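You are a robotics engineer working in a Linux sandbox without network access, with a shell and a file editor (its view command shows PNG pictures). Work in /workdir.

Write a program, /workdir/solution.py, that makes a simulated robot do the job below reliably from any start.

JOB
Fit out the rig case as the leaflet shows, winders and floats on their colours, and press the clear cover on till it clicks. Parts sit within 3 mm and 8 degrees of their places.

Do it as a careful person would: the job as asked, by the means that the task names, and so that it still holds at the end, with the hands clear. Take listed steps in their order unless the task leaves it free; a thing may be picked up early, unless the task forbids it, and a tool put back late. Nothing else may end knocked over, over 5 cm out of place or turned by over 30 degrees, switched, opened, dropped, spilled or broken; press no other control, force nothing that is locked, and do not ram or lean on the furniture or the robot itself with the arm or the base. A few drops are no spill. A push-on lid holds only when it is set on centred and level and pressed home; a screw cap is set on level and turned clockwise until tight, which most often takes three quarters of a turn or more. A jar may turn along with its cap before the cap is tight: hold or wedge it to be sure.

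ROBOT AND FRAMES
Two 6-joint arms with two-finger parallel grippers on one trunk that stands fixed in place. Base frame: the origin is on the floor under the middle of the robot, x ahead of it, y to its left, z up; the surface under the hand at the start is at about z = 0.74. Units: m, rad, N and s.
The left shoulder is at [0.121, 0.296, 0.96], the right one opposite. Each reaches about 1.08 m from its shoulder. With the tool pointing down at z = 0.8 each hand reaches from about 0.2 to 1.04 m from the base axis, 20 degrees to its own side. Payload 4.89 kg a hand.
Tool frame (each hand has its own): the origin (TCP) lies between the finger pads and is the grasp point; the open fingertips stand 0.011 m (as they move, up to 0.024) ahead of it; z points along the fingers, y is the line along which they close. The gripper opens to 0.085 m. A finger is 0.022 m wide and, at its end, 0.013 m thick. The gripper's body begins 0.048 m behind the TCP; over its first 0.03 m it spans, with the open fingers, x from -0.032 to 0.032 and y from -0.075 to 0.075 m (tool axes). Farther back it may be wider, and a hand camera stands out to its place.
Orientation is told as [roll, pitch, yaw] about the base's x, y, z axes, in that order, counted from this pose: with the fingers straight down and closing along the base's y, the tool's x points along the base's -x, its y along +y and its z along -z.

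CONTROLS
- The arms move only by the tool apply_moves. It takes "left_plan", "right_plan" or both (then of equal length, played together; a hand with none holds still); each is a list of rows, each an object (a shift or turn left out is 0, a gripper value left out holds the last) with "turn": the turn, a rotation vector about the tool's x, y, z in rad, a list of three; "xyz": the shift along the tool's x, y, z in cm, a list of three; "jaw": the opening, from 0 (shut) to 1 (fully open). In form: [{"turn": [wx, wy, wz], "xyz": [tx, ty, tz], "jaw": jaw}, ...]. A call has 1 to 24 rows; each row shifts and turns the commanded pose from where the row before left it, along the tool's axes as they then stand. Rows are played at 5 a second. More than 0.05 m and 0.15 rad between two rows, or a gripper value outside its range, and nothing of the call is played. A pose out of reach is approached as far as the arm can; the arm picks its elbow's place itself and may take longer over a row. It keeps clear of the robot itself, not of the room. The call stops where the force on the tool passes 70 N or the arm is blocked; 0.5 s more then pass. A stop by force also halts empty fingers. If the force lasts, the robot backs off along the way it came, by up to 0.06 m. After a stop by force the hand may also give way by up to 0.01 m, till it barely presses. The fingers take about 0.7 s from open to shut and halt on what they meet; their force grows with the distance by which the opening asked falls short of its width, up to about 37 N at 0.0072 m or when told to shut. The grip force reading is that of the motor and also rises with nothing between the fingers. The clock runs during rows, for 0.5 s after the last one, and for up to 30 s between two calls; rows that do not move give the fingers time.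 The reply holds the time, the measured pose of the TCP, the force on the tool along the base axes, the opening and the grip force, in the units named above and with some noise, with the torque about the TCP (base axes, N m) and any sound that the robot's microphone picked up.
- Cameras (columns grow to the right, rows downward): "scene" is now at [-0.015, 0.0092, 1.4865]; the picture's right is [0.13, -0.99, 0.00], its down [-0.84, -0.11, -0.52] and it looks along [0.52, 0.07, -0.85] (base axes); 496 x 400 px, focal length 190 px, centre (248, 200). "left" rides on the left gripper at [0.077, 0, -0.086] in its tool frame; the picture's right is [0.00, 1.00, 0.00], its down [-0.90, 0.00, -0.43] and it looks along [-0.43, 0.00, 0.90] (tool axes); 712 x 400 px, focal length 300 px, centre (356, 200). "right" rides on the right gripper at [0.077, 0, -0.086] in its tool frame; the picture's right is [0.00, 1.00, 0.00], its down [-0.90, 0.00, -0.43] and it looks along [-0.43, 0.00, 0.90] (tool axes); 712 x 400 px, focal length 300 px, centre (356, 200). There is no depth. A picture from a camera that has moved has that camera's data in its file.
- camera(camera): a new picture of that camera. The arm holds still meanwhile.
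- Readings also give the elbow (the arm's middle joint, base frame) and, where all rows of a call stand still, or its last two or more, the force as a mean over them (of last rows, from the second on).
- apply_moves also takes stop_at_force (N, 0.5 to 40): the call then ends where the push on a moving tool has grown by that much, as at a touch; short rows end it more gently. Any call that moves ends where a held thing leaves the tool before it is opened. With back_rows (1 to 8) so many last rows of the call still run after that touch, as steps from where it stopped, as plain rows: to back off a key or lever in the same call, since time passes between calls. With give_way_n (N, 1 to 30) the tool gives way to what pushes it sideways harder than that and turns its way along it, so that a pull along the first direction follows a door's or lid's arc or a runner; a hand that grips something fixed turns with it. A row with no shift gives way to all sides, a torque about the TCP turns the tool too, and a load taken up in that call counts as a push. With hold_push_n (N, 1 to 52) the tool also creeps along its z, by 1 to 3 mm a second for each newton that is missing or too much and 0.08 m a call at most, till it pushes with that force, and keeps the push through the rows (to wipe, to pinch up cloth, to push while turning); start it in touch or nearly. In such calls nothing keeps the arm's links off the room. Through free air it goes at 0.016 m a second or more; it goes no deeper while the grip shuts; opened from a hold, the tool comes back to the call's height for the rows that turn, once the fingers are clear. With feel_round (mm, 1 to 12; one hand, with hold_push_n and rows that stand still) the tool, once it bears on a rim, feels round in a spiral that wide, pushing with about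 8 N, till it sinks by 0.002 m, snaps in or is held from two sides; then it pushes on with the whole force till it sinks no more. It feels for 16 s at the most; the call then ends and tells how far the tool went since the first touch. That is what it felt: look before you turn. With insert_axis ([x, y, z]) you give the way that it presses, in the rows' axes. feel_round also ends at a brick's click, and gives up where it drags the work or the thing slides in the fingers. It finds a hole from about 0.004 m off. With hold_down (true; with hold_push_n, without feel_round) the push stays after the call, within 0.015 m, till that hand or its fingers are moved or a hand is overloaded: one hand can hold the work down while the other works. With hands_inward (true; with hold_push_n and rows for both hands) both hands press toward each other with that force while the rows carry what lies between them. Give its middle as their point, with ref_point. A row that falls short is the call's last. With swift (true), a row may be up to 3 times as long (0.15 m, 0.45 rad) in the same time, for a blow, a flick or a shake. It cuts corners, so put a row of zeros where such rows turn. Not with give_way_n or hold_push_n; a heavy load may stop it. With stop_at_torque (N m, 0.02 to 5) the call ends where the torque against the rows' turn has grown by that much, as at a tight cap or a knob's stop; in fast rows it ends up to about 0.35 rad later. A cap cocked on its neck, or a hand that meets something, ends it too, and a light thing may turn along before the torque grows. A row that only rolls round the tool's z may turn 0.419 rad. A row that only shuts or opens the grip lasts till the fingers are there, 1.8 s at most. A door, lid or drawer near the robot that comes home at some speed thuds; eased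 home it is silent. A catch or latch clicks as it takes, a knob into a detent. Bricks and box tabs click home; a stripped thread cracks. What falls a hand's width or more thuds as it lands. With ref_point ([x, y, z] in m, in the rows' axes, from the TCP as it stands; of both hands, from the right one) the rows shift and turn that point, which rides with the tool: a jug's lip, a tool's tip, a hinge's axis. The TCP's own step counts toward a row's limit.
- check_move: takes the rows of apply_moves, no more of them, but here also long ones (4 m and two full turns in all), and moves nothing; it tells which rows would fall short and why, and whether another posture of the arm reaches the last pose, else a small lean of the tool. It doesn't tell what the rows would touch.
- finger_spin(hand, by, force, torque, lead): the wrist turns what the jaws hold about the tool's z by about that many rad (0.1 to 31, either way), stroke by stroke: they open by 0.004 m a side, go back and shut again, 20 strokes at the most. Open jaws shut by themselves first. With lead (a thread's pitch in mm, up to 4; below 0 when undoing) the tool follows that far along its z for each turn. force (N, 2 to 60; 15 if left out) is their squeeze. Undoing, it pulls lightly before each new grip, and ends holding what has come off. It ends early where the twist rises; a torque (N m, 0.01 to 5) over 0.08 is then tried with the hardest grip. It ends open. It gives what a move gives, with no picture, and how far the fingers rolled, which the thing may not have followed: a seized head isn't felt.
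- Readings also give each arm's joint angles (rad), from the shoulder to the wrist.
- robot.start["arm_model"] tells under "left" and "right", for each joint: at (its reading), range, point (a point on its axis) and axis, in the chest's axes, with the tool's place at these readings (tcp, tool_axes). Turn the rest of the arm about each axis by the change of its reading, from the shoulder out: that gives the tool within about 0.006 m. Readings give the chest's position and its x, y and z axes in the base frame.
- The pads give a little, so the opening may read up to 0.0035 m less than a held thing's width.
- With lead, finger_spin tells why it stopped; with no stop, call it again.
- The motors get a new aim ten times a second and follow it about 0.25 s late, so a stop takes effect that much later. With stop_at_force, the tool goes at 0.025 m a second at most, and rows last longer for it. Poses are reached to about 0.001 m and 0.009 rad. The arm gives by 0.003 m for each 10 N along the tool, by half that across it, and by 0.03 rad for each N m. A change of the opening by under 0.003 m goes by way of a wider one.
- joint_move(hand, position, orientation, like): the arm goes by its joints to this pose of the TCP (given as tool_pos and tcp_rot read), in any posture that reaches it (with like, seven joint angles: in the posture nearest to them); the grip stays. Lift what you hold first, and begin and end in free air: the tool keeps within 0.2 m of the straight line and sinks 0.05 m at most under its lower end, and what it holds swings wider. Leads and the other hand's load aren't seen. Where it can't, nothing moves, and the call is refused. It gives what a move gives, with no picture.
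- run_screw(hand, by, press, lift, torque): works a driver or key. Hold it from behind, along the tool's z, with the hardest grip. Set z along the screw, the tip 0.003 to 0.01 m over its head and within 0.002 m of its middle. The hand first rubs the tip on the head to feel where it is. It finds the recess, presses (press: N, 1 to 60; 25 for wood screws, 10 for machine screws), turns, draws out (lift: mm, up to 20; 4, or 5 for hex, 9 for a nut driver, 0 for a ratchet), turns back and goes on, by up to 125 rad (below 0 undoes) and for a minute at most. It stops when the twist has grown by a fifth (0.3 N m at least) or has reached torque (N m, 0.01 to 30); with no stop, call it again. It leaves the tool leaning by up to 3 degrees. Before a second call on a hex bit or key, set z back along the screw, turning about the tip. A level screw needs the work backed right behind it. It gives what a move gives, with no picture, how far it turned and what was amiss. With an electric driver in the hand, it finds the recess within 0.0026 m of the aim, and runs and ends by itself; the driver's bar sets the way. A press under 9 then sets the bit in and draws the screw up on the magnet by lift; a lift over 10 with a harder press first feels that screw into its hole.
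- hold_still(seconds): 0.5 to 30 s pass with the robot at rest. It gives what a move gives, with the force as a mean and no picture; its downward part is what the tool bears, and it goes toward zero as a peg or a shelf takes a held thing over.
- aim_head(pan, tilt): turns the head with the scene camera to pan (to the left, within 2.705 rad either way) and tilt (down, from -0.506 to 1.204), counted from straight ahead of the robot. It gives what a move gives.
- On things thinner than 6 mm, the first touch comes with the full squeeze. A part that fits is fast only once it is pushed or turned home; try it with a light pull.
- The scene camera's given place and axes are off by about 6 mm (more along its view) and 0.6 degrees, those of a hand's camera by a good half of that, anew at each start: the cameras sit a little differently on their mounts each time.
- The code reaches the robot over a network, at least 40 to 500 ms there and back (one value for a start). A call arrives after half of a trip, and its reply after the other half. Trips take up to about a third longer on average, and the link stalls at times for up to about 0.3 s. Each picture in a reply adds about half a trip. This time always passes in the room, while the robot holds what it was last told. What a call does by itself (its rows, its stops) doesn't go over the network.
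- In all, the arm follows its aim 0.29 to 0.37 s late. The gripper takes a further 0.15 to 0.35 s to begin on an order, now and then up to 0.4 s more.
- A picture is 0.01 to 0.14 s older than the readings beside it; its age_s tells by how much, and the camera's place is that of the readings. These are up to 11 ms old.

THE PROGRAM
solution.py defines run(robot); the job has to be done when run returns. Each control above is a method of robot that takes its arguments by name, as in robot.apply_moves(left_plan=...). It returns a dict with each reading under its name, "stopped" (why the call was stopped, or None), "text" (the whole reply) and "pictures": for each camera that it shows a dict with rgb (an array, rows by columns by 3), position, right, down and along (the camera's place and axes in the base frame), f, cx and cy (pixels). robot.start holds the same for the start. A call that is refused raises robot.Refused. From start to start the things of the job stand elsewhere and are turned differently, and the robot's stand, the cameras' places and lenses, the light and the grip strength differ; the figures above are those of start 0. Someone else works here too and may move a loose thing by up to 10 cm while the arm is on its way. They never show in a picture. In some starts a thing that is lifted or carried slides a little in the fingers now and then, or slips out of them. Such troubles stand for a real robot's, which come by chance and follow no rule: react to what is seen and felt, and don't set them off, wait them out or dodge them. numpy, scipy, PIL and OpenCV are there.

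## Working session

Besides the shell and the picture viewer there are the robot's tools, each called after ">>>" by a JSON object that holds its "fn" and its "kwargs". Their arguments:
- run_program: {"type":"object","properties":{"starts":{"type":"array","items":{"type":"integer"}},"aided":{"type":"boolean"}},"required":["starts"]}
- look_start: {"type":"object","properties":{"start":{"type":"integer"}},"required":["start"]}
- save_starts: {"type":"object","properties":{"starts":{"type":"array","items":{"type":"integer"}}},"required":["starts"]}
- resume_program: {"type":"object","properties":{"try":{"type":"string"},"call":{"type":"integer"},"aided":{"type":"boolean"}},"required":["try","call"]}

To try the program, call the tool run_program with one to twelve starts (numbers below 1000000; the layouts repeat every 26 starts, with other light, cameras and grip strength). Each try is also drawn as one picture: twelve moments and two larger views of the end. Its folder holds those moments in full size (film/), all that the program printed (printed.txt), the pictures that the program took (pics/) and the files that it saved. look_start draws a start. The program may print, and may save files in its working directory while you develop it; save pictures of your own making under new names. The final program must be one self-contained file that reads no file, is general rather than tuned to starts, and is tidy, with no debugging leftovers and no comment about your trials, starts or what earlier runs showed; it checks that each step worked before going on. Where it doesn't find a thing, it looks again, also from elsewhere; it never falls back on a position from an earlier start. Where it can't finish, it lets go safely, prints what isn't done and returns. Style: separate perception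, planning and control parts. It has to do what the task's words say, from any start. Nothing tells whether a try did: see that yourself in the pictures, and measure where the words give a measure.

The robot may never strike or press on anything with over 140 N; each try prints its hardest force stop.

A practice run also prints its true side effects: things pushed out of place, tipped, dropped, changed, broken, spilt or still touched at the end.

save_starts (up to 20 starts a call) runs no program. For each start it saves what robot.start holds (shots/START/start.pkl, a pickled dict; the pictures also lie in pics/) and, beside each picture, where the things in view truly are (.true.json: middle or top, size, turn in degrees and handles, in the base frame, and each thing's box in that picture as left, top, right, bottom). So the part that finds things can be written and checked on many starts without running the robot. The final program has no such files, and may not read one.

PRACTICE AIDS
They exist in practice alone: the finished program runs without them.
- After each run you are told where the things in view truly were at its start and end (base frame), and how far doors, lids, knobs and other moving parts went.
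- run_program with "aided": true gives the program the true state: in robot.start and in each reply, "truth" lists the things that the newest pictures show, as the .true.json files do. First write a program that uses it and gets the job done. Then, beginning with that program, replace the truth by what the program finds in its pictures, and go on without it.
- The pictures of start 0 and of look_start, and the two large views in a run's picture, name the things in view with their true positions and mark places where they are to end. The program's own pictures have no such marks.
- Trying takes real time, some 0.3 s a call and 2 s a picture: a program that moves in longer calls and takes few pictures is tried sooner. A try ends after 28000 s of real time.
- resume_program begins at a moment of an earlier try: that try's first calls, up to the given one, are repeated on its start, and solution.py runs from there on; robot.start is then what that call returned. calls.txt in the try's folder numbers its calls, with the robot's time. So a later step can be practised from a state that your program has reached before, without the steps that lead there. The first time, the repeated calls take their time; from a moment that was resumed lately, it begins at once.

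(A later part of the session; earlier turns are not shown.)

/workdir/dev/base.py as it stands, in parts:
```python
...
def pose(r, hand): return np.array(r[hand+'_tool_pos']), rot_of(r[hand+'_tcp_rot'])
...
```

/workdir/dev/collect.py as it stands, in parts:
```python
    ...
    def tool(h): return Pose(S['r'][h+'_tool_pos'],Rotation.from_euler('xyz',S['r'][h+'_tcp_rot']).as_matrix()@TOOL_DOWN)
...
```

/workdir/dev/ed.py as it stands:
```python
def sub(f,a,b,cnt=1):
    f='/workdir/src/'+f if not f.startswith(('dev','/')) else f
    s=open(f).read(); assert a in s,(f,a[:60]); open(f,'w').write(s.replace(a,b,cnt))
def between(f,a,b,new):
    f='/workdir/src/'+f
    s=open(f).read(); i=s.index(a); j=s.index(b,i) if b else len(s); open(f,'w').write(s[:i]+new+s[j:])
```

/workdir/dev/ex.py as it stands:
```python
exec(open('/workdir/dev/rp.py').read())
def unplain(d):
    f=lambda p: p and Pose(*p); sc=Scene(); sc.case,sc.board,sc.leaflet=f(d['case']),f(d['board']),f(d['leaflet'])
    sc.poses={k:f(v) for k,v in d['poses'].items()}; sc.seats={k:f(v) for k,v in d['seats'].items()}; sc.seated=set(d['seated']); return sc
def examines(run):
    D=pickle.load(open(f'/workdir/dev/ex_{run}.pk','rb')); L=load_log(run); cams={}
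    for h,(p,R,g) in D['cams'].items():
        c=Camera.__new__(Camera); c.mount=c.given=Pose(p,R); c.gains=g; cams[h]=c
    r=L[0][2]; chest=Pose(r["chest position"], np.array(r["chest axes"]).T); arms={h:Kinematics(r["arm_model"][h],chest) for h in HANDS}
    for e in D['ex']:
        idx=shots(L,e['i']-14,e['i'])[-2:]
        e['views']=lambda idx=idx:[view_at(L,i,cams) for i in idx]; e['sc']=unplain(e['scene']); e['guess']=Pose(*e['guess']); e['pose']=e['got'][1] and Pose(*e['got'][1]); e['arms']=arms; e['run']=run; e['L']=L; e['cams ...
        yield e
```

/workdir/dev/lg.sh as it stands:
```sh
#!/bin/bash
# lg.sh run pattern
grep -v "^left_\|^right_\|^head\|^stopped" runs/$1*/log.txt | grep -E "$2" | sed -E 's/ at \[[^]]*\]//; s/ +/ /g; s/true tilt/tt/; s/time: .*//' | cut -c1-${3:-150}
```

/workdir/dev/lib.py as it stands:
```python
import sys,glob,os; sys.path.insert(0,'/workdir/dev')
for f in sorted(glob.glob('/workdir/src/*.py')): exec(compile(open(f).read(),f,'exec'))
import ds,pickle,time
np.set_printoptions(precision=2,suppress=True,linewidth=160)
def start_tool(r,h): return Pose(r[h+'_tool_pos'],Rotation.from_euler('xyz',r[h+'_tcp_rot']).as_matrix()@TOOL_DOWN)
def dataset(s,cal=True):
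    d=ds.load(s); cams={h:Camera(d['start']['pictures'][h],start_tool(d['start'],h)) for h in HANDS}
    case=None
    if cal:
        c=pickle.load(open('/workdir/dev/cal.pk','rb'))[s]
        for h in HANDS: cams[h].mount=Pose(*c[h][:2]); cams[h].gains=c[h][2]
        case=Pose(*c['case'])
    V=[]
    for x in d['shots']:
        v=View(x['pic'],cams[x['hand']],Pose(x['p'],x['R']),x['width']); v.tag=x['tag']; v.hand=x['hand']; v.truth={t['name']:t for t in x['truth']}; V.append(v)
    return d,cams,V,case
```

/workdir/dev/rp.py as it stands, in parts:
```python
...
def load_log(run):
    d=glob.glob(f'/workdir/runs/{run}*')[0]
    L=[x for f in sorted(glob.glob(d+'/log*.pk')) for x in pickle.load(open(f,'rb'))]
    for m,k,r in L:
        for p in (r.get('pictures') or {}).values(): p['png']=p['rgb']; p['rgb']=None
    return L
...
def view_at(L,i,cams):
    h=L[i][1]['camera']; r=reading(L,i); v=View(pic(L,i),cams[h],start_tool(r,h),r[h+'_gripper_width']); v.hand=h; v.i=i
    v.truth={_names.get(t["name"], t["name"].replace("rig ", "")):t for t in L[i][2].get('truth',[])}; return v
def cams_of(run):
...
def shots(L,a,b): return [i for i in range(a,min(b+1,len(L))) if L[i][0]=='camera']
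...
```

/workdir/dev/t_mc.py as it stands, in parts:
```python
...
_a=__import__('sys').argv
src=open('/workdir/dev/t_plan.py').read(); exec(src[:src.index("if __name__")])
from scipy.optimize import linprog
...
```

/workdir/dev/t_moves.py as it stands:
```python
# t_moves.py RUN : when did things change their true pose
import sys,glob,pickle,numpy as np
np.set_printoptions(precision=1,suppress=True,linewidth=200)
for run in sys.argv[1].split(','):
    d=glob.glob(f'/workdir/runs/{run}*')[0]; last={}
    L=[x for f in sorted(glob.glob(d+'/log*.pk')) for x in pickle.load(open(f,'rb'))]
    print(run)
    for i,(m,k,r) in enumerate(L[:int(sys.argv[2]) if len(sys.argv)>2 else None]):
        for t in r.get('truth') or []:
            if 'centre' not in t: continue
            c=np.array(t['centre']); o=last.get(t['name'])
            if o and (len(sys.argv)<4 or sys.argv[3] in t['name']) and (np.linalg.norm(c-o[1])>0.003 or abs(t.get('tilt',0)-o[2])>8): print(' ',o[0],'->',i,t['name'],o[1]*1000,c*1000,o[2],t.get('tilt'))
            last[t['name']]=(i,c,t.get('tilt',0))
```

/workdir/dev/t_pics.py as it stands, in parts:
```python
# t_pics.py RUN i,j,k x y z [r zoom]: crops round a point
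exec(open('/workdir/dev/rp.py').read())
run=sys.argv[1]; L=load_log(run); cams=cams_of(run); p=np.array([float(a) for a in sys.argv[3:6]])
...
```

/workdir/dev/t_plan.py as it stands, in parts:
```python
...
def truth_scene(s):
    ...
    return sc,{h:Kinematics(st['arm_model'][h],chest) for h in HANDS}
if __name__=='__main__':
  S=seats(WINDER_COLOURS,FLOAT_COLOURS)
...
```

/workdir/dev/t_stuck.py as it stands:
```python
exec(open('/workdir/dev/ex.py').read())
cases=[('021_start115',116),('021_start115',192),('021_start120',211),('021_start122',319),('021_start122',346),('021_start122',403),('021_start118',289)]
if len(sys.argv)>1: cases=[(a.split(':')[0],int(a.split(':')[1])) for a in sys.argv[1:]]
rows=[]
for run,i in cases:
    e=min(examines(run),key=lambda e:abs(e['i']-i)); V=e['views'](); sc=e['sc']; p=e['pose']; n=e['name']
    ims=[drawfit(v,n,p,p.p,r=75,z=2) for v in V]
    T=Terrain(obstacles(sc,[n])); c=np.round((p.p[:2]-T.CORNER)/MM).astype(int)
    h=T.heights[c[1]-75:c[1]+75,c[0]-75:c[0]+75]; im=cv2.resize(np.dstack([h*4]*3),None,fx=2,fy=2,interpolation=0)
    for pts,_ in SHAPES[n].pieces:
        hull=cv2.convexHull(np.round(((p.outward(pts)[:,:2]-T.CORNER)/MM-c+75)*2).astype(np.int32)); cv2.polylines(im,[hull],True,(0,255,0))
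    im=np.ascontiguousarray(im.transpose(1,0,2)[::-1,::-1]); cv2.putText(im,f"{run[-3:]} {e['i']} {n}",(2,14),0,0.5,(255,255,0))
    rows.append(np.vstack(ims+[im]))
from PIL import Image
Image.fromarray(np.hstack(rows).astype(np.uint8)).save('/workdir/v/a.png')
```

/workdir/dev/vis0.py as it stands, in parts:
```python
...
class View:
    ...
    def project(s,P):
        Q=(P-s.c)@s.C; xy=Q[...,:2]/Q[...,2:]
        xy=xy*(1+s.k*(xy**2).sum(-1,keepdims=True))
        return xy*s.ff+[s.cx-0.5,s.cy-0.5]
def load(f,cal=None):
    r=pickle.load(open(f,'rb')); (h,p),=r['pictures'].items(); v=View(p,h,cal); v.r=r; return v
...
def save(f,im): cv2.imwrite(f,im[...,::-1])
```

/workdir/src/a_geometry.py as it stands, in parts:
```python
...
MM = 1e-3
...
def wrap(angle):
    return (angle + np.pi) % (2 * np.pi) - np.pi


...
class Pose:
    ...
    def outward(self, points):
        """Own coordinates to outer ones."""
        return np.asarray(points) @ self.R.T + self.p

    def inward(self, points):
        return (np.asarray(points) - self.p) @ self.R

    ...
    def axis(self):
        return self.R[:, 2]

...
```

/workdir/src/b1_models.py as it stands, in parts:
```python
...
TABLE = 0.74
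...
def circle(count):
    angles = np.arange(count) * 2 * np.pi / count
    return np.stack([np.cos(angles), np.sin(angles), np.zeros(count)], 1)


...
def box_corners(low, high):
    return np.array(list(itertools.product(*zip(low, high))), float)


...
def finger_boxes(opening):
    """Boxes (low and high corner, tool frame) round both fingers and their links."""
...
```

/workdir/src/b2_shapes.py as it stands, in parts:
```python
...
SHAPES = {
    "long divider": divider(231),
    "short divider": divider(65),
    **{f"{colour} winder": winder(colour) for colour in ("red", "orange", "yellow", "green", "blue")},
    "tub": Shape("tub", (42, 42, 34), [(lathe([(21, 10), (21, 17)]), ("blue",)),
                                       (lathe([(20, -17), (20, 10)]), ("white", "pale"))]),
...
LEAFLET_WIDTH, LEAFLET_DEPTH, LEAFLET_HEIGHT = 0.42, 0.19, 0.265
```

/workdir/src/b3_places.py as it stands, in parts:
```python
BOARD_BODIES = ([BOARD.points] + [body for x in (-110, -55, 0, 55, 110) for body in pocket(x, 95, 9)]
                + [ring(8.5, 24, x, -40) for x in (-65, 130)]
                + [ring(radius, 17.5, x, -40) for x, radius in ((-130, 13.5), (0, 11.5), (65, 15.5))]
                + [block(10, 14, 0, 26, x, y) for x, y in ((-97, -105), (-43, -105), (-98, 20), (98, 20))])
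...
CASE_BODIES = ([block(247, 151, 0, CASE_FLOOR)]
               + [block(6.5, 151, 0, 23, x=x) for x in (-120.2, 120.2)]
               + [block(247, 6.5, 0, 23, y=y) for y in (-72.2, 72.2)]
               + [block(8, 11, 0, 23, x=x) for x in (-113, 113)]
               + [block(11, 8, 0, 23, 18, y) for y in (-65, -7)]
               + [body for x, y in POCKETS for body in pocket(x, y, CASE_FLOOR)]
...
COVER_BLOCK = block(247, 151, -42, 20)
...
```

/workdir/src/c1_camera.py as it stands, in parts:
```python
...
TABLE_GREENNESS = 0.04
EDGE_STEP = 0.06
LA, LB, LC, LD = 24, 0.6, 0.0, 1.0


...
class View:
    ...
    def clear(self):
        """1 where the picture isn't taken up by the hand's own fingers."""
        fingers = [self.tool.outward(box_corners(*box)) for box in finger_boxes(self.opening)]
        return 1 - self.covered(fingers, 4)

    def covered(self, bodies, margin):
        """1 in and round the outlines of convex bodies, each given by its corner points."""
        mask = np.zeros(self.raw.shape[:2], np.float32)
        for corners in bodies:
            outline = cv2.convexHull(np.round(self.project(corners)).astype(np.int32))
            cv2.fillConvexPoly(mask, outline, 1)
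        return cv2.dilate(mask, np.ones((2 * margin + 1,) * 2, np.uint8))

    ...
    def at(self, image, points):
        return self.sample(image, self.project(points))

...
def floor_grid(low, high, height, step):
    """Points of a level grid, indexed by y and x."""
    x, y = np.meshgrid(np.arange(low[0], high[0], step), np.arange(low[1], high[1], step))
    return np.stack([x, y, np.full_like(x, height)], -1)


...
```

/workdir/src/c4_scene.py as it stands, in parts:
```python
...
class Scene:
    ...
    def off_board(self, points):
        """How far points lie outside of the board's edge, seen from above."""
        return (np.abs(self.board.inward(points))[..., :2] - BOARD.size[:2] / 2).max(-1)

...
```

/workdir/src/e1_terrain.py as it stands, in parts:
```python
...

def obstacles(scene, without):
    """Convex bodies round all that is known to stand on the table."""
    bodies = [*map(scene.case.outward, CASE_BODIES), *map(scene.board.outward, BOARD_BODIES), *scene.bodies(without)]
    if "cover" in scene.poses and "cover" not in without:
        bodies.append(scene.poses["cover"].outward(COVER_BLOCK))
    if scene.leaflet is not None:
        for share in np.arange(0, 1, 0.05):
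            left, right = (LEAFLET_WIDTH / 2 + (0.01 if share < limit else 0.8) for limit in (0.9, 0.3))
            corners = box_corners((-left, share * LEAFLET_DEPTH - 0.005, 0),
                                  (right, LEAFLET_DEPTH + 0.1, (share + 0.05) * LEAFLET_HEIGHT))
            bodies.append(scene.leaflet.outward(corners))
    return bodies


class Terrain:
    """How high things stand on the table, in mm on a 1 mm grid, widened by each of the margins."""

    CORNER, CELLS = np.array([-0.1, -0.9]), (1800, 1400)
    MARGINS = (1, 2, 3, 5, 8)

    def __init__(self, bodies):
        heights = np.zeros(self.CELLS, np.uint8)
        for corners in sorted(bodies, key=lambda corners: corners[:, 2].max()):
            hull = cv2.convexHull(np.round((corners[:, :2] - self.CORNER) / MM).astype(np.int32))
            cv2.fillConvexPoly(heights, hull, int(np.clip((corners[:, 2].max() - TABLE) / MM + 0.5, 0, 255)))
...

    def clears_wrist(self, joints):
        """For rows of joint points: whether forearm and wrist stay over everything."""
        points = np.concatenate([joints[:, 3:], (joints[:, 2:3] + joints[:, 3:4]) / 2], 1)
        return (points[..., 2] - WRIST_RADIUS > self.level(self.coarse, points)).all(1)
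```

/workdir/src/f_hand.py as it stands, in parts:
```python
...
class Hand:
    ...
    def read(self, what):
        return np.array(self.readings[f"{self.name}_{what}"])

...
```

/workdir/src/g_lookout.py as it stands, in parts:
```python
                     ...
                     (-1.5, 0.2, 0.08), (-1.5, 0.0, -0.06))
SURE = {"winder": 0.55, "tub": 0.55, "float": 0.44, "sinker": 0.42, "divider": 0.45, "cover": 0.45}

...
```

View /workdir/v/a.png

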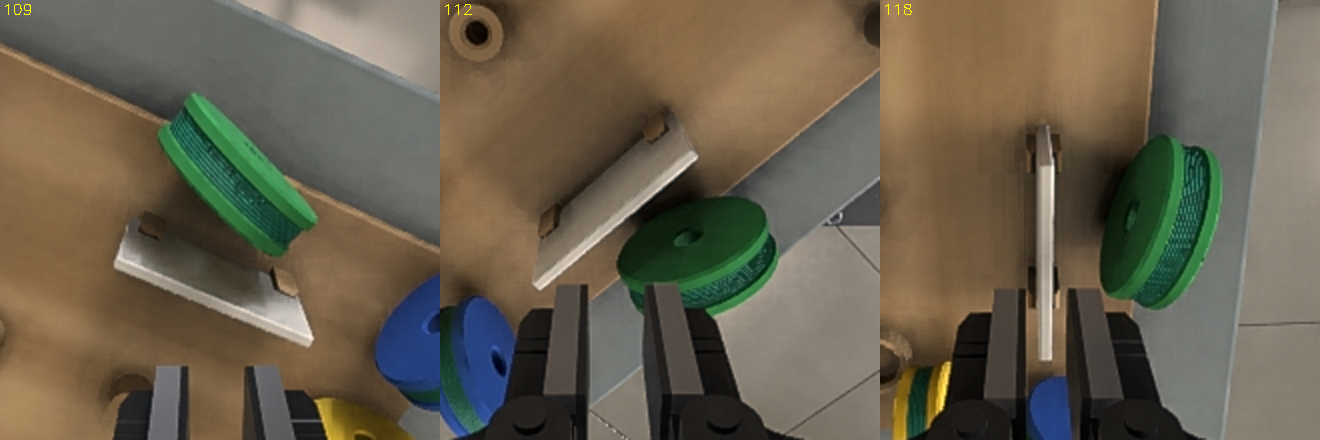

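```bash
cd /workdir && cat > dev/t_brink.py <<'EOF'
src=open('/workdir/dev/t_plan.py').read(); exec(src[:src.index("if __name__")])
for s in range(26):
    sc,K=truth_scene(s); o=''
    for n,p in sc.poses.items():
        sh=SHAPES[n]
        if not sh.round: continue
        low=p.outward(sh.points)[:,2].min(); off=sc.off_board(p.p)
        if low>TABLE+0.006 and off>-0.016: o+=f" {n} off {off*1000:.0f} ax {np.degrees(wrap(2*(np.arctan2(p.axis[1],p.axis[0])-sc.board.yaw))/2):.0f} at {(sc.board.inward(p.p)*1000).round()[:2]};"
    print(s,o)
EOF
python3 dev/t_brink.py; cat /tmp/d1.txt /tmp/d2.txt
```

```text
0  blue winder off -11 ax -66 at [-159.  107.]; tub off -2 ax -81 at [168.  84.];
1  orange winder off -2 ax -54 at [-71. 138.]; yellow winder off -9 ax -86 at [-161.  -84.];
2 
3  tub off -10 ax -90 at [160.   4.];
4  yellow winder off -4 ax 65 at [-166.  -71.]; blue winder off -4 ax -41 at [166.  51.]; tub off -8 ax 67 at [162. -42.]; orange float off -5 ax 4 at [-102. -135.];
5  green winder off -13 ax 32 at [157.  93.]; medium sinker off -11 ax -26 at [ 159. -102.];
6  tub off -9 ax -90 at [161. -89.]; large sinker off -7 ax -90 at [124. 133.];
7  medium sinker off -4 ax -90 at [166. -50.];
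8  medium sinker off -9 ax 4 at [ -58. -131.]; white float off -13 ax 28 at [-157.   80.];
9  green winder off -1 ax -29 at [ 168. -139.];
10  green winder off -4 ax -71 at [-151. -136.];
11  orange winder off -13 ax 7 at [  10. -127.]; blue winder off -2 ax 80 at [-27. 138.]; white float off -11 ax -90 at [ 76. 129.];
12  orange winder off -11 ax 77 at [159. -30.]; yellow winder off -13 ax 40 at [-157.  122.]; tub off -4 ax -64 at [ 166. -109.]; large sinker off -16 ax 35 at [-154.  -30.]; orange float off -12 ax -83 at [-140. -128.];
13  red winder off -12 ax -69 at [-158. -108.]; yellow winder off -7 ax -67 at [ 163. -121.]; white float off -11 ax -21 at [-159.   32.];
14  green winder off -8 ax -78 at [ 59. 132.];
15  green winder off -15 ax -20 at [-155.   30.];
16  yellow winder off -4 ax -89 at [-152.  136.]; tub off -4 ax -90 at [-140. -136.]; orange float off -5 ax -90 at [-165.   39.];
17  green winder off -5 ax -85 at [-136.  135.]; large sinker off -2 ax 45 at [  32. -138.]; white float off -4 ax -0 at [ 166. -125.];
18  red winder off -8 ax 79 at [-162. -104.];
19 
20  large sinker off -13 ax -90 at [ 157. -124.];
21  red winder off 25 ax 55 at [195.  84.]; tub off -13 ax -90 at [-157. -123.];
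22  orange winder off -4 ax 87 at [166.  47.]; orange float off -4 ax 46 at [-166.   23.];
23  red winder off 136 ax -6 at [ 76. 276.]; orange winder off -11 ax 19 at [154. 129.]; green winder off -2 ax 70 at [ -63. -138.]; tub off -11 ax -88 at [ 148. -129.]; medium sinker off -8 ax -88 at [162.  34.]; large sinker off -8 ax -88 at [103. 132.];
24  yellow winder off -7 ax 55 at [-163.   76.]; tub off -2 ax 72 at [ 128. -138.];
25 
```

```bash
cd /workdir && cat > dev/t_early.py <<'EOF'
# things that moved before they were first gripped
import sys,glob,pickle,re,numpy as np
np.set_printoptions(precision=0,suppress=True,linewidth=200)
nm=lambda n:{'spare hook tub':'tub','clear cover':'cover','case parts board':'board'}.get(n,n.replace('rig ',''))
for d in sorted(x for a in sys.argv[1:] for x in glob.glob(f'/workdir/runs/{a}*')):
    fs=sorted(glob.glob(d+'/log*.pk'))
    if not fs: continue
    txt=open(d+'/log.txt').read(); first={}
    for i,n in re.findall(r'\[(\d+)\] gripped (.+?) 0.00',txt): first.setdefault(n,int(i))
    last={}; o=[]; i=-1
    for f in fs:
      for m,k,r in pickle.load(open(f,'rb')):
        i+=1
        for t in r.get('truth') or []:
            if 'centre' not in t: continue
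            n=nm(t['name']); c=np.array(t['centre']); q=last.get(n)
            if q and i<first.get(n,9999) and np.linalg.norm(c-q[1])>0.005:
                busy=[g for g,j in first.items() if q[0]-1<=j<=i]
                o.append(f"{n} {q[0]}-{i} by {(c-q[1])*1000} t{q[2]}>{t.get('tilt')} {busy[:1] or ''}")
            last[n]=(i,c,t.get('tilt',0))
    s=int(d.split('start')[1]); print(d[-12:],f'L{s%26}',' | '.join(o[:5]))
EOF
python3 dev/t_early.py 020 022 023 021_start115
```

```text
/020_start29 L3 short divider 207-208 by [ 9. -3.  0.] t0>0  | medium sinker 207-208 by [14. -1.  0.] t0>0  | large sinker 207-208 by [11.  1.  0.] t0>0  | board 207-208 by [11.  2.  0.] t0>0  | short divider 226-227 by [ 8. -3.  0.] t0>0 
/020_start33 L7 tub 151-152 by [-5.  0.  0.] t23>21  | tub 342-343 by [-4.  5. -1.] t17>15 
/020_start52 L0 cover 15-16 by [ 51. -23.   0.] t0>0  | short divider 176-177 by [10.  1.  0.] t0>0  | red winder 176-177 by [13.  5.  0.] t0>3  | orange winder 176-177 by [12.  2.  0.] t0>1  | blue winder 176-177 by [7. 6. 0.] t0>5 
/020_start92 L14 
022_start133 L3 
022_start135 L5 
022_start136 L6 
022_start137 L7 
022_start139 L9 green winder 127-128 by [-17. -33. -27.] t0>90 ['short divider'] | blue winder 317-318 by [ 39. -38.   0.] t90>90 
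022_start140 L10 
022_start141 L11 cover 15-16 by [-16. -65.   0.] t0>0  | red winder 82-83 by [ 37.  -5. -18.] t0>90 ['long divider'] | blue winder 82-83 by [ 37.  -2. -18.] t0>67 ['long divider'] | blue winder 158-159 by [-7.  3. -9.] t68>90 ['red winder'] | case leaflet 792-796 by [-98. 268.   0.] t0>0 
022_start142 L12 
022_start143 L13 
022_start146 L16 yellow winder 86-87 by [ 49.   0. -27.] t0>90 ['long divider']
022_start148 L18 
022_start150 L20 
023_start157 L1 orange winder 93-94 by [ 51.  28. -27.] t0>90 ['long divider'] | tub 230-231 by [ 18. -52.   0.] t0>0  | white float 406-407 by [-10. -10. -15.] t0>90  | case leaflet 406-419 by [-20. -88.   0.] t0>0 
023_start158 L2 
023_start160 L4 blue winder 207-208 by [ -5. -24. -13.] t4>52 
023_start164 L8 
023_start171 L15 
023_start173 L17 cover 67-68 by [ 39. -59.   0.] t0>0  | white float 537-538 by [-6.  7.  0.] t90>90 ['medium sinker']
023_start175 L19 
023_start177 L21 red winder 152-153 by [-18.  -1. -18.] t96>90 
023_start178 L22 
023_start179 L23 green winder 121-122 by [-127.   78. -767.] t0>90 ['short divider']
023_start180 L24 large sinker 438-439 by [ 86. -67.   0.] t90>90 
023_start181 L25 cover 78-79 by [ -5. -97.   0.] t0>0 
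```

```bash
cd /workdir && cat > dev/t_stat.py <<'EOF'
import sys,glob,re,collections,numpy as np
np.set_printoptions(precision=2,suppress=True,linewidth=220)
R=collections.defaultdict(lambda:([],[]))
for d in sorted(x for a in sys.argv[1:] for x in glob.glob(f'/workdir/runs/{a}*/log.txt')):
    for w,n,s,e in re.findall(r'\] (examine|confirm|sighted|seated\?) (.+?) (-?\d\.\d\d) at .*?err \[(.*?)\]',open(d).read()):
        e=np.array(e.split(),float); k=n.split()[-1]; bad=(np.hypot(*e[:2])>4 or abs(e[2])>(6 if w!='confirm' else 30))
        R[w,k][int(bad)].append(float(s))
for k in sorted(R): print(k,len(R[k][0]),'true low',np.sort(R[k][0])[:7],'| false',len(R[k][1]),'high',np.sort(R[k][1])[::-1][:7])
EOF
python3 dev/t_stat.py 020 021 022 023; cat /tmp/d1.txt /tmp/d2.txt; python3 dev/t_stuck.py 023_start178:305 023_start178:344 023_start180:464
```

```text
('confirm', 'cover') 20 true low [0.76 0.78 0.78 0.78 0.79 0.79 0.81] | false 0 high []
('confirm', 'divider') 95 true low [0.66 0.7  0.72 0.72 0.77 0.81 0.81] | false 16 high [0.9  0.87 0.86 0.83 0.82 0.82 0.82]
('confirm', 'float') 66 true low [0.44 0.46 0.46 0.47 0.48 0.49 0.5 ] | false 0 high []
('confirm', 'sinker') 123 true low [0.39 0.4  0.4  0.44 0.44 0.44 0.44] | false 4 high [0.36 0.35 0.27 0.23]
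('confirm', 'tub') 36 true low [0.62 0.66 0.67 0.69 0.69 0.69 0.69] | false 0 high []
('confirm', 'winder') 185 true low [0.48 0.48 0.55 0.58 0.59 0.64 0.65] | false 0 high []
('examine', 'cover') 42 true low [0.65 0.66 0.7  0.72 0.73 0.74 0.74] | false 6 high [0.19 0.09 0.05 0.05 0.01 0.01]
('examine', 'divider') 132 true low [0.46 0.51 0.52 0.52 0.53 0.53 0.59] | false 7 high [0.74 0.64 0.6  0.58 0.55 0.07 0.03]
('examine', 'float') 76 true low [0.52 0.52 0.53 0.55 0.57 0.57 0.58] | false 4 high [0.15 0.02 0.02 0.  ]
('examine', 'sinker') 141 true low [0.4  0.41 0.45 0.47 0.54 0.56 0.56] | false 20 high [0.6  0.6  0.53 0.5  0.49 0.49 0.48]
('examine', 'tub') 42 true low [0.49 0.51 0.52 0.52 0.54 0.69 0.7 ] | false 3 high [0.35 0.17 0.1 ]
('examine', 'winder') 195 true low [0.68 0.7  0.7  0.7  0.73 0.73 0.74] | false 8 high [0.55 0.5  0.15 0.15 0.14 0.13 0.02]
('seated?', 'cover') 18 true low [0.   0.   0.   0.   0.   0.53 0.54] | false 0 high []
('seated?', 'divider') 158 true low [0.51 0.52 0.53 0.53 0.54 0.56 0.56] | false 2 high [0.78 0.25]
('seated?', 'float') 121 true low [0.32 0.37 0.38 0.39 0.44 0.46 0.47] | false 0 high []
('seated?', 'sinker') 176 true low [0.23 0.24 0.25 0.25 0.25 0.25 0.25] | false 0 high []
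('seated?', 'tub') 65 true low [0.62 0.63 0.63 0.63 0.63 0.64 0.64] | false 0 high []
('seated?', 'winder') 310 true low [0.51 0.52 0.54 0.55 0.56 0.56 0.57] | false 0 high []
('sighted', 'cover') 3 true low [0.78 0.86 0.88] | false 6 high [0.42 0.42 0.4  0.1  0.1  0.1 ]
('sighted', 'divider') 2 true low [0.71 0.91] | false 0 high []
('sighted', 'float') 3 true low [0.51 0.63 0.74] | false 30 high [0.34 0.33 0.27 0.24 0.24 0.24 0.24]
('sighted', 'sinker') 9 true low [0.38 0.5  0.56 0.58 0.59 0.62 0.64] | false 18 high [0.52 0.51 0.51 0.46 0.35 0.34 0.34]
('sighted', 'tub') 7 true low [0.67 0.67 0.68 0.69 0.73 0.75 0.85] | false 4 high [0.24 0.18 0.18 0.17]
('sighted', 'winder') 7 true low [0.69 0.74 0.83 0.83 0.87 0.91 0.93] | false 21 high [0.27 0.27 0.26 0.24 0.24 0.24 0.23]
023_start178 19 666 of 669
023_start180 20 558 of 561
```

View /workdir/v/a.png

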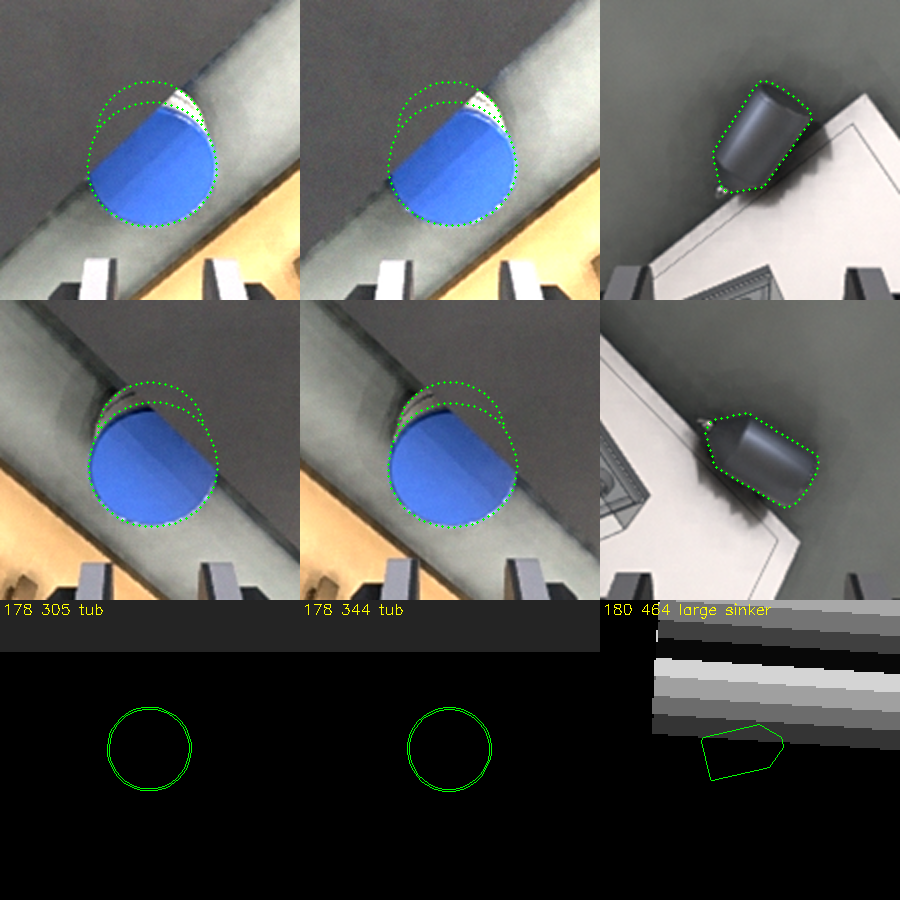

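```bash
cd /workdir && cat > dev/t_x.py <<'EOF'
exec(open('/workdir/dev/rp.py').read())
run='023_start178'; L=load_log(run); cams=cams_of(run); p=np.array([0.183,0.082,0.77]); ims=[]
for i in shots(L,296,345):
    v=view_at(L,i,cams)
    if v.at(v.clear,p[None])[0]<0.5: continue
    im=np.ascontiguousarray(np.clip(v.rgb*110/np.median(v.rgb),0,255)).astype(np.uint8)
    for x,z,col in ((0.14,0.78,(255,0,0)),(0.17,0.74,(0,255,0))):
        for q in v.project(np.array([[x,y,z] for y in np.arange(-0.4,0.4,0.01)])): cv2.circle(im,(int(q[0]),int(q[1])),1,col,-1)
    cv2.putText(im,f"{i} {v.pose.p}",(2,14),0,0.5,(255,255,0)); ims.append(im); print(i,v.pose.p*1000)
from PIL import Image
ims=[ims[k] for k in (0,2,3,4)]
Image.fromarray(np.vstack([np.hstack(ims[:2]),np.hstack(ims[2:])])).save('/workdir/v/a.png')
EOF
python3 dev/t_x.py
```

```text
302 [123.52 135.88 952.03]
305 [130.66  21.47 952.61]
308 [ 269.87  142.51 1100.35]
311 [ 269.54   81.98 1100.18]
314 [ 269.04   18.58 1099.58]
317 [122.62 134.84 953.56]
320 [129.16  21.44 952.75]
323 [ 285.02  187.38 1100.03]
338 [ 286.02 -114.4  1099.82]
341 [121.55 135.1  953.9 ]
344 [128.21  21.79 951.99]
```

View /workdir/v/a.png

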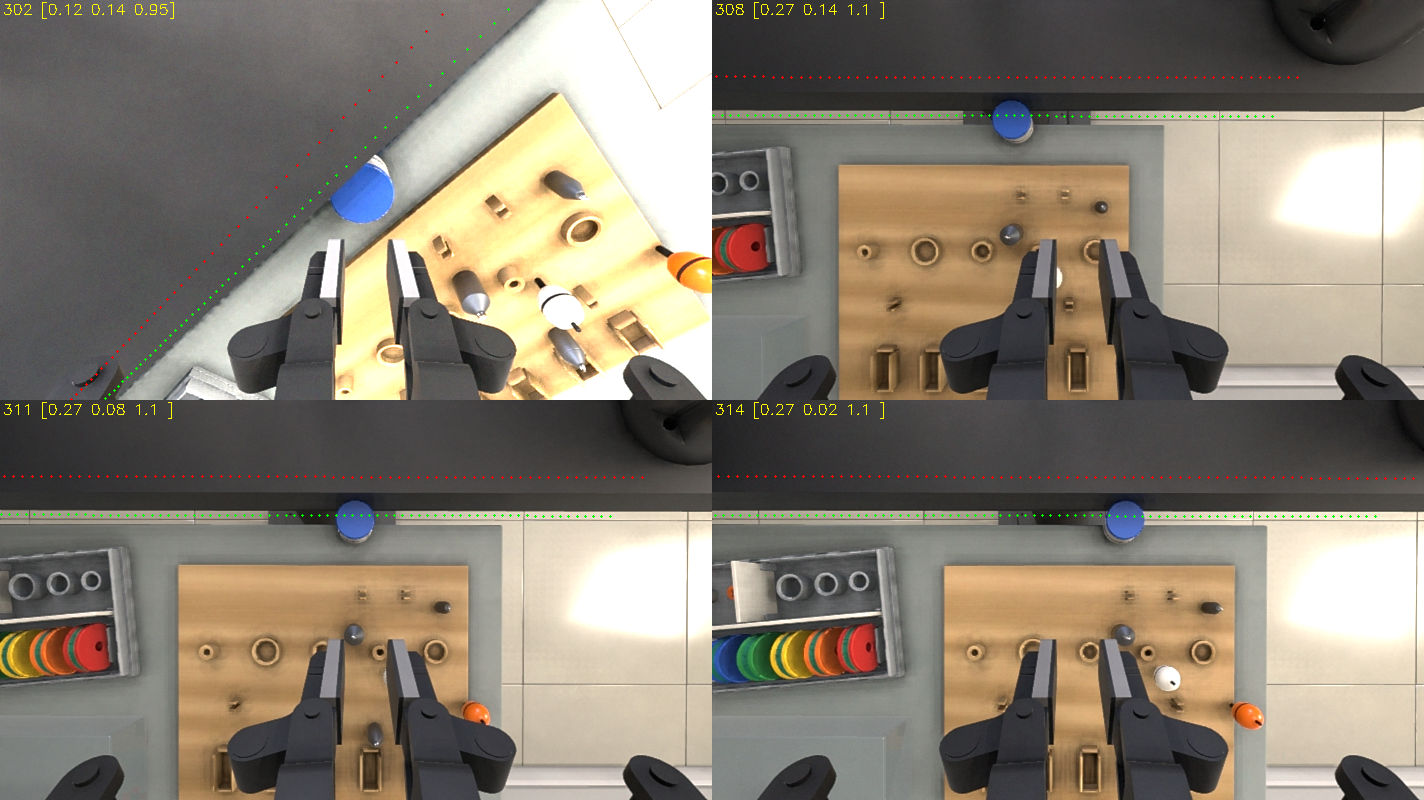

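```bash
cd /workdir && dev/lg.sh 023_start157 "orange winder|white float|touched|survey|board" 150 | head -50; python3 dev/t_moves.py 023_start157 700 "white"; cat /tmp/d1.txt
```

```text
 [77] survey long divider 0.00 tilt 0.0 yaw -90.1 | err [-0.4 0.1 0.1] tt 0 yaw -90.0
 [77] survey short divider 0.00 tilt 0.0 yaw -89.9 | err [-0.8 0.1 -0.2] tt 0 yaw -90.0
 [77] survey blue winder 0.00 tilt 90.8 yaw 88.2 | err [ 0.1 -0.6 -0.5] tt 0 yaw 172.0
 [77] survey green winder 0.00 tilt 53.8 yaw 84.7 | err [-0.1 -0.4 0.1] tt 47 yaw 76.0
 [77] survey yellow winder 0.00 tilt 90.2 yaw -89.7 | err [-0.5 0.1 -0.2] tt 0 yaw -176.0
 [77] survey red winder 0.00 tilt 0.1 yaw 1.3 | err [-0.8 0.1 0.5] tt 90 yaw -5.0
 [77] survey orange winder 0.00 tilt 89.9 yaw -51.2 | err [-0.2 0.1 0.7] tt 0 yaw 36.0
 [77] survey tub 0.00 tilt 5.4 yaw 9.9 | err [-0.2 -1.4 1. ] tt 0 yaw -160.0
 [77] survey white float 0.00 tilt 0.0 yaw -1.6 | err [ 0.5 -0.2 0. ] tt 0 yaw 122.0
 [77] survey orange float 0.00 tilt 0.0 yaw 2.3 | err [ 0. 0.5 -0. ] tt 0 yaw 7.0
 [77] survey large sinker 0.00 tilt 0.0 yaw 7.1 | err [ 0. -0.2 -0. ] tt 0 yaw -57.0
 [77] survey small sinker 0.00 tilt 0.0 yaw 5.6 | err [ 0.2 0. -0. ] tt 0 yaw -121.0
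 [77] survey medium sinker 0.00 tilt 0.0 yaw -3.0 | err [-0.2 -0.1 -0. ] tt 0 yaw 131.0
 [77] survey cover 0.00 tilt 0.0 yaw 90.1 | err [-0.1 0.1 -0. ] tt 0 yaw -90.0
 [192] examine orange winder 0.70 tilt 18.2 yaw -56.4 | err [-1.1 -0.5 4.7] tt 90 yaw -137.0
 [198] confirm orange winder 0.78 tilt 14.3 yaw -55.3 | err [-0.1 1. 1.7] tt 90 yaw -137.0
 touched [0.39 0.13 6.73]
orange winder: the fingers touched something on the way down
 [224] examine orange winder 0.95 tilt 0.1 yaw 0.5 | err [0.1 0.2 0.4] tt 90 yaw -137.0
 [230] confirm orange winder 0.75 tilt 0.5 yaw 0.5 | err [-0.2 0.9 0.5] tt 90 yaw -137.0
 [234] gripped orange winder 0.00 tilt 0.1 yaw -44.5 | err [ 0.1 0.2 -0.6] tt 90 yaw -53.0
 [247] examine orange winder 0.89 tilt 90.0 yaw -67.7 | err [-0.6 -0.1 0.8] tt 91 yaw -158.0
 [253] confirm orange winder 0.71 tilt 89.9 yaw -67.0 | err [-0.6 0.2 -0.4] tt 91 yaw -158.0
 [257] gripped orange winder 0.00 tilt 90.0 yaw -157.7 | err [-0.4 0. 0.8] tt 91 yaw -158.0
 [260] held orange winder 0.00 tilt 90.1 yaw -12.5 | err [-0.1 -0.6 1.3] tt 91 yaw -88.0
 [262] held orange winder 0.00 tilt 90.1 yaw -12.5 | err [0.1 0.4 1.6] tt 91 yaw -88.0
 [270] seated? orange winder 0.68 tilt 90.0 yaw -92.0 | err [0.5 0. 0. ] tt 90 yaw -88.0
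 [536] examine white float 0.58 tilt 90.0 yaw -168.6 | err [0.7 1. 0.4] tt 90 yaw 122.0
 [544] confirm white float 0.46 tilt 90.0 yaw -149.1 | err [2. 1.6 0.4] tt 90 yaw 122.0
 touched [0.11 0.81 3.87]
white float: the fingers touched something on the way down
 [572] examine white float 0.55 tilt 90.0 yaw -159.9 | err [0.9 1. 0.4] tt 90 yaw 122.0
 [578] confirm white float 0.47 tilt 90.0 yaw -168.5 | err [1.8 1.4 0.4] tt 90 yaw 122.0
 touched [-0.24 0.17 2.27]
white float: the fingers touched something on the way down
 [604] examine white float 0.59 tilt 90.0 yaw -168.3 | err [1. 1.2 0.4] tt 90 yaw 122.0
 [616] confirm white float 0.49 tilt 90.0 yaw -165.4 | err [0.2 0.9 0.4] tt 90 yaw 122.0
 [622] gripped white float 0.00 tilt 90.0 yaw -148.1 | err [ 0.4 0.6 -0.6] tt 90 yaw 121.0
 [635] examine white float 0.80 tilt 0.0 yaw -24.5 | err [ 0.5 -0.1 0. ] tt 0 yaw -176.0
 [641] confirm white float 0.62 tilt 0.0 yaw -26.2 | err [ 1. -0.6 0. ] tt 0 yaw -176.0
 [644] gripped white float 0.00 tilt 0.0 yaw -24.5 | err [ 0.5 -0. 0. ] tt 0 yaw -176.0
 [647] held white float 0.00 tilt 0.3 yaw -42.4 | err [-0.4 -0.1 0. ] tt 0 yaw 166.0
 [649] held white float 0.00 tilt 0.3 yaw -42.4 | err [ 0.3 0.1 -0.4] tt 0 yaw 166.0
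 [655] seated? white float 0.62 tilt 0.0 yaw -115.0 | err [ 0.5 -0.3 0. ] tt 0 yaw 166.0
 [665] seated? orange winder 0.79 tilt 90.0 yaw -103.7 | err [ 0.1 -0. 0. ] tt 90 yaw -88.0
 [665] seated? white float 0.60 tilt 0.0 yaw -73.9 | err [-0.5 -1. 0. ] tt 0 yaw 166.0
023_start157
  406 -> 407 white float [594. 144. 767.] [584. 134. 752.] 0 90
  622 -> 623 white float [585. 134. 753.] [584. 134. 844.] 90 90
  624 -> 625 white float [584. 134. 844.] [449.  94. 859.] 90 1
  625 -> 626 white float [449.  94. 859.] [449.  94. 788.] 1 1
  626 -> 627 white float [449.  94. 788.] [449.  94. 776.] 1 1
  644 -> 645 white float [449.  94. 776.] [449.  94. 860.] 0 0
  646 -> 647 white float [449.  94. 860.] [ 327. -224.  859.] 0 0
  648 -> 649 white float [ 327. -224.  859.] [ 328. -223.  792.] 0 0
  651 -> 652 white float [ 328. -224.  792.] [ 328. -224.  772.] 0 0
023_start178 19 666 of 669
023_start157 27 697 of 700
```

```bash
cd /workdir && sed -n '/\[39[0-9]\]/,/\[43[0-9]\]/p' runs/023_start157/log.txt | cut -c1-170 | head -24; python3 dev/t_stuck.py 023_start157:192 023_start157:536 023_start157:400; sed -n 400,412p runs/023_start157/calls.txt | tr '\n' ';'
```

```text
  [395] examine tub 0.83 at [697.8 295.6 756.8] tilt 0.7 yaw -5.4 | err [-0.2 -0.4 -0.2] true tilt 0 yaw -160.0
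   plan left 7.5 0.4 refused 0
  [401] confirm tub 0.72 at [698.1 296.3 754.5] tilt 1.4 yaw -5.2 | err [ 0.1  0.3 -2.5] true tilt 0 yaw -160.0
   width 0.0418 0.042 19.5
  [404] gripped tub 0.00 at [697.8 295.6 756.8] tilt 0.7 yaw 69.6 | err [-0.2 -0.4 -0.2] true tilt 0 yaw -160.0
  [407] held tub 0.00 at [ 402.9 -215.8  848.2] tilt 0.3 yaw 2.5 | err [-0.1  0.2  0.2] true tilt 1 yaw 133.0
  [408] case case 0.93 at [ 363.  -130.2  740. ] tilt 0.0 yaw -87.3 | err [  0.   -0.2 -12. ] true tilt 0 yaw -87.0
  [409] held tub 0.00 at [ 402.8 -215.2  779.5] tilt 0.3 yaw 2.5 | err [-0.2 -0.2  0.5] true tilt 1 yaw 133.0
  [410] case case 0.88 at [ 362.9 -130.3  740. ] tilt 0.0 yaw -87.3 | err [ -0.1  -0.3 -12. ] true tilt 0 yaw -87.0
   thread False [0. 0. 0.] [-0.02 -0.19  0.13] [ 0.6 -0.5  0.4]
  [417] case case 0.88 at [ 362.7 -130.4  740. ] tilt 0.0 yaw -87.4 | err [ -0.3  -0.4 -12. ] true tilt 0 yaw -87.0
  [417] seated? tub 0.67 at [ 403.5 -215.8  762. ] tilt 0.0 yaw -80.1 | err [ 0.5  0.2 -0. ] true tilt 0 yaw 133.0
  [423] examine small sinker 0.76 at [369.9  88.1 767. ] tilt 0.0 yaw -15.1 | err [-0.1  0.1  0. ] true tilt 0 yaw -121.0
  [423] rival large sinker 0.23 at [375.6 103.2 760. ] tilt 90.0 yaw -114.6 | err [ 73.6 -11.8 -11. ] true tilt 0 yaw -57.0
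  [423] rival medium sinker 0.36 at [372.6  87.9 769. ] tilt 0.0 yaw 22.8 | err [-221.4 -326.1    9. ] true tilt 0 yaw 131.0
   plan left 3.4 0.0 refused 0
  [429] confirm small sinker 0.52 at [369.9  88.1 767. ] tilt 0.0 yaw -13.6 | err [-0.1  0.1 -0. ] true tilt 0 yaw -121.0
   width 0.0141 0.014 19.7
  [432] gripped small sinker 0.00 at [369.8  88.1 767. ] tilt 0.0 yaw -90.1 | err [-0.2  0.1  0. ] true tilt 0 yaw -121.0
400 664.0 s apply_moves;401 664.1 s camera;402 667.4 s apply_moves;403 670.5 s apply_moves;404 672.9 s apply_moves;405 675.2 s apply_moves;406 675.3 s check_move;407 680.9 s apply_moves;408 680.9 s camera;409 685.4 s apply_moves;410 685.5 s camera;411 686.7 s apply_moves;412 687.8 s apply_moves;
```

View /workdir/v/a.png

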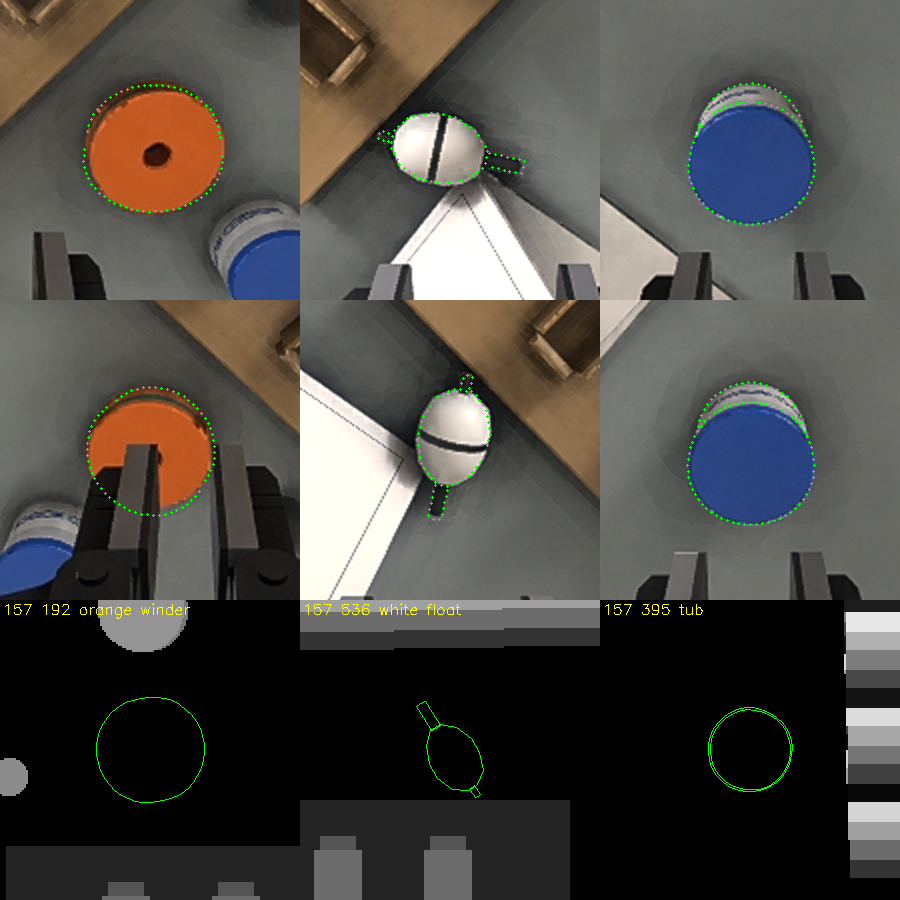

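```bash
cd /workdir && python3 dev/t_moves.py 022_start141 900 leaflet;python3 dev/t_moves.py 023_start157 900 leaflet; ls runs/022_start141/film; python3 -c "
from PIL import Image
im=Image.open('runs/022_start141/film.png'); print(im.size); im.resize((im.width*1100//im.width,im.height*1100//im.width)).save('v/a.png')"
```

```text
022_start141
  792 -> 796 case leaflet [ 762. -118.  873.] [664. 150. 873.] 0 0
023_start157
  406 -> 419 case leaflet [739.  27. 873.] [719. -61. 873.] 0 0
00_0s.png
01_45s.png
02_103s.png
03_146s.png
04_209s.png
05_342s.png
06_476s.png
07_745s.png
08_870s.png
09_1017s.png
10_1256s.png
11_1403s.png
(1280, 1000)
```

View /workdir/v/a.png

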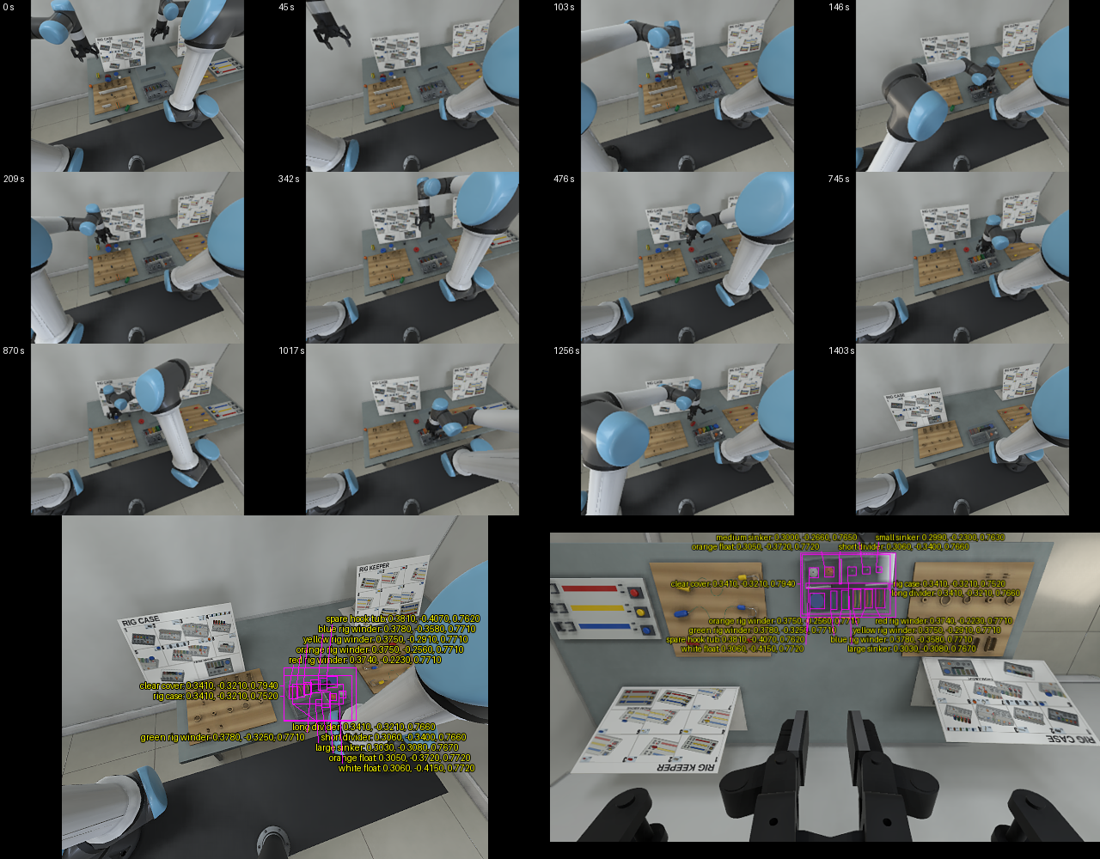

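```bash
cd /workdir && python3 - <<'EOF'
exec(open('dev/ed.py').read())
# stand mask
sub('c1_camera.py','''EDGE_STEP = 0.06
''','''EDGE_STEP = 0.06
STAND_BROW = np.array([0.167, 0.0, 0.802])
''')
sub('c1_camera.py','''        """1 where the picture isn't taken up by the hand's own fingers."""
        fingers = [self.tool.outward(box_corners(*box)) for box in finger_boxes(self.opening)]
        return 1 - self.covered(fingers, 4)
''','''        """1 where the picture isn't taken up by the hand's own fingers or by the robot's stand."""
        fingers = [self.tool.outward(box_corners(*box)) for box in finger_boxes(self.opening)]
        rays = (floor_grid((0, 0), self.raw.shape[1::-1], 1, 1) - [*self.middle, 0]) / [self.focal, self.focal, 1]
        ahead = rays @ (np.cross(STAND_BROW - self.pose.p, [0, 1, 0]) @ self.pose.R) > 0
        return (1 - self.covered(fingers, 4)) * ahead
''')
sub('g_lookout.py','"tub": 0.55, "float": 0.44','"tub": 0.46, "float": 0.44')
# leaflet
between('e1_terrain.py','def obstacles','class Terrain','''def leaflet_bodies(leaflet):
    """Convex bodies round the leaning leaflet, and round the room beside and behind it, which is not looked at."""
    bodies = []
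    for share in np.arange(0, 1, 0.02) if leaflet is not None else ():
        left, right = (LEAFLET_WIDTH / 2 + (0.008 if share < limit else 0.8) for limit in (0.9, 0.3))
        bodies.append(leaflet.outward(box_corners((-left, share * LEAFLET_DEPTH - 0.003, 0),
                                                  (right, LEAFLET_DEPTH + 0.1, (share + 0.02) * LEAFLET_HEIGHT))))
    return bodies


def obstacles(scene, without):
    """Convex bodies round all that is known to stand on the table."""
    bodies = [*map(scene.case.outward, CASE_BODIES), *map(scene.board.outward, BOARD_BODIES), *scene.bodies(without)]
    if "cover" in scene.poses and "cover" not in without:
        bodies.append(scene.poses["cover"].outward(COVER_BLOCK))
    return bodies + leaflet_bodies(scene.leaflet)


''')
sub('e1_terrain.py','''    """How high things stand on the table, in mm on a 1 mm grid, widened by each of the margins."""
''','''    """How high things stand on the table, in steps of 1.25 mm on a 1 mm grid, widened by each of the margins."""
''' ) if False else None
sub('e1_terrain.py','''    def clears_wrist(self, joints):''','''    def gaps(self, height):
        """For each cell, how far (mm) it is to the nearest thing that stands higher than this."""
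        return cv2.distanceTransform((TABLE + MM * self.heights <= height).astype(np.uint8), cv2.DIST_L2, 5)

    def clears_wrist(self, joints):''')
EOF
grep -n "level(" src/*.py | cut -c1-150
```

```text
src/e1_terrain.py:62:    def level(self, heights, points):
src/e1_terrain.py:68:        points = points[points[:, 2] < self.level(self.widened[-1], points) + 0.8 * MM]
src/e1_terrain.py:71:            if (points[:, 2] < self.level(heights, points) + 0.8 * MM).any():
src/e1_terrain.py:83:        return (points[..., 2] - WRIST_RADIUS > self.level(self.coarse, points)).all(1)
src/e2_grasps.py:241:        grid[:, 2] = self.terrain.level(self.terrain.heights, grid)
src/e2_grasps.py:243:        rings = self.terrain.level(self.terrain.heights, grid[:, None, None] + np.multiply.outer(radii, circle(72)))
```

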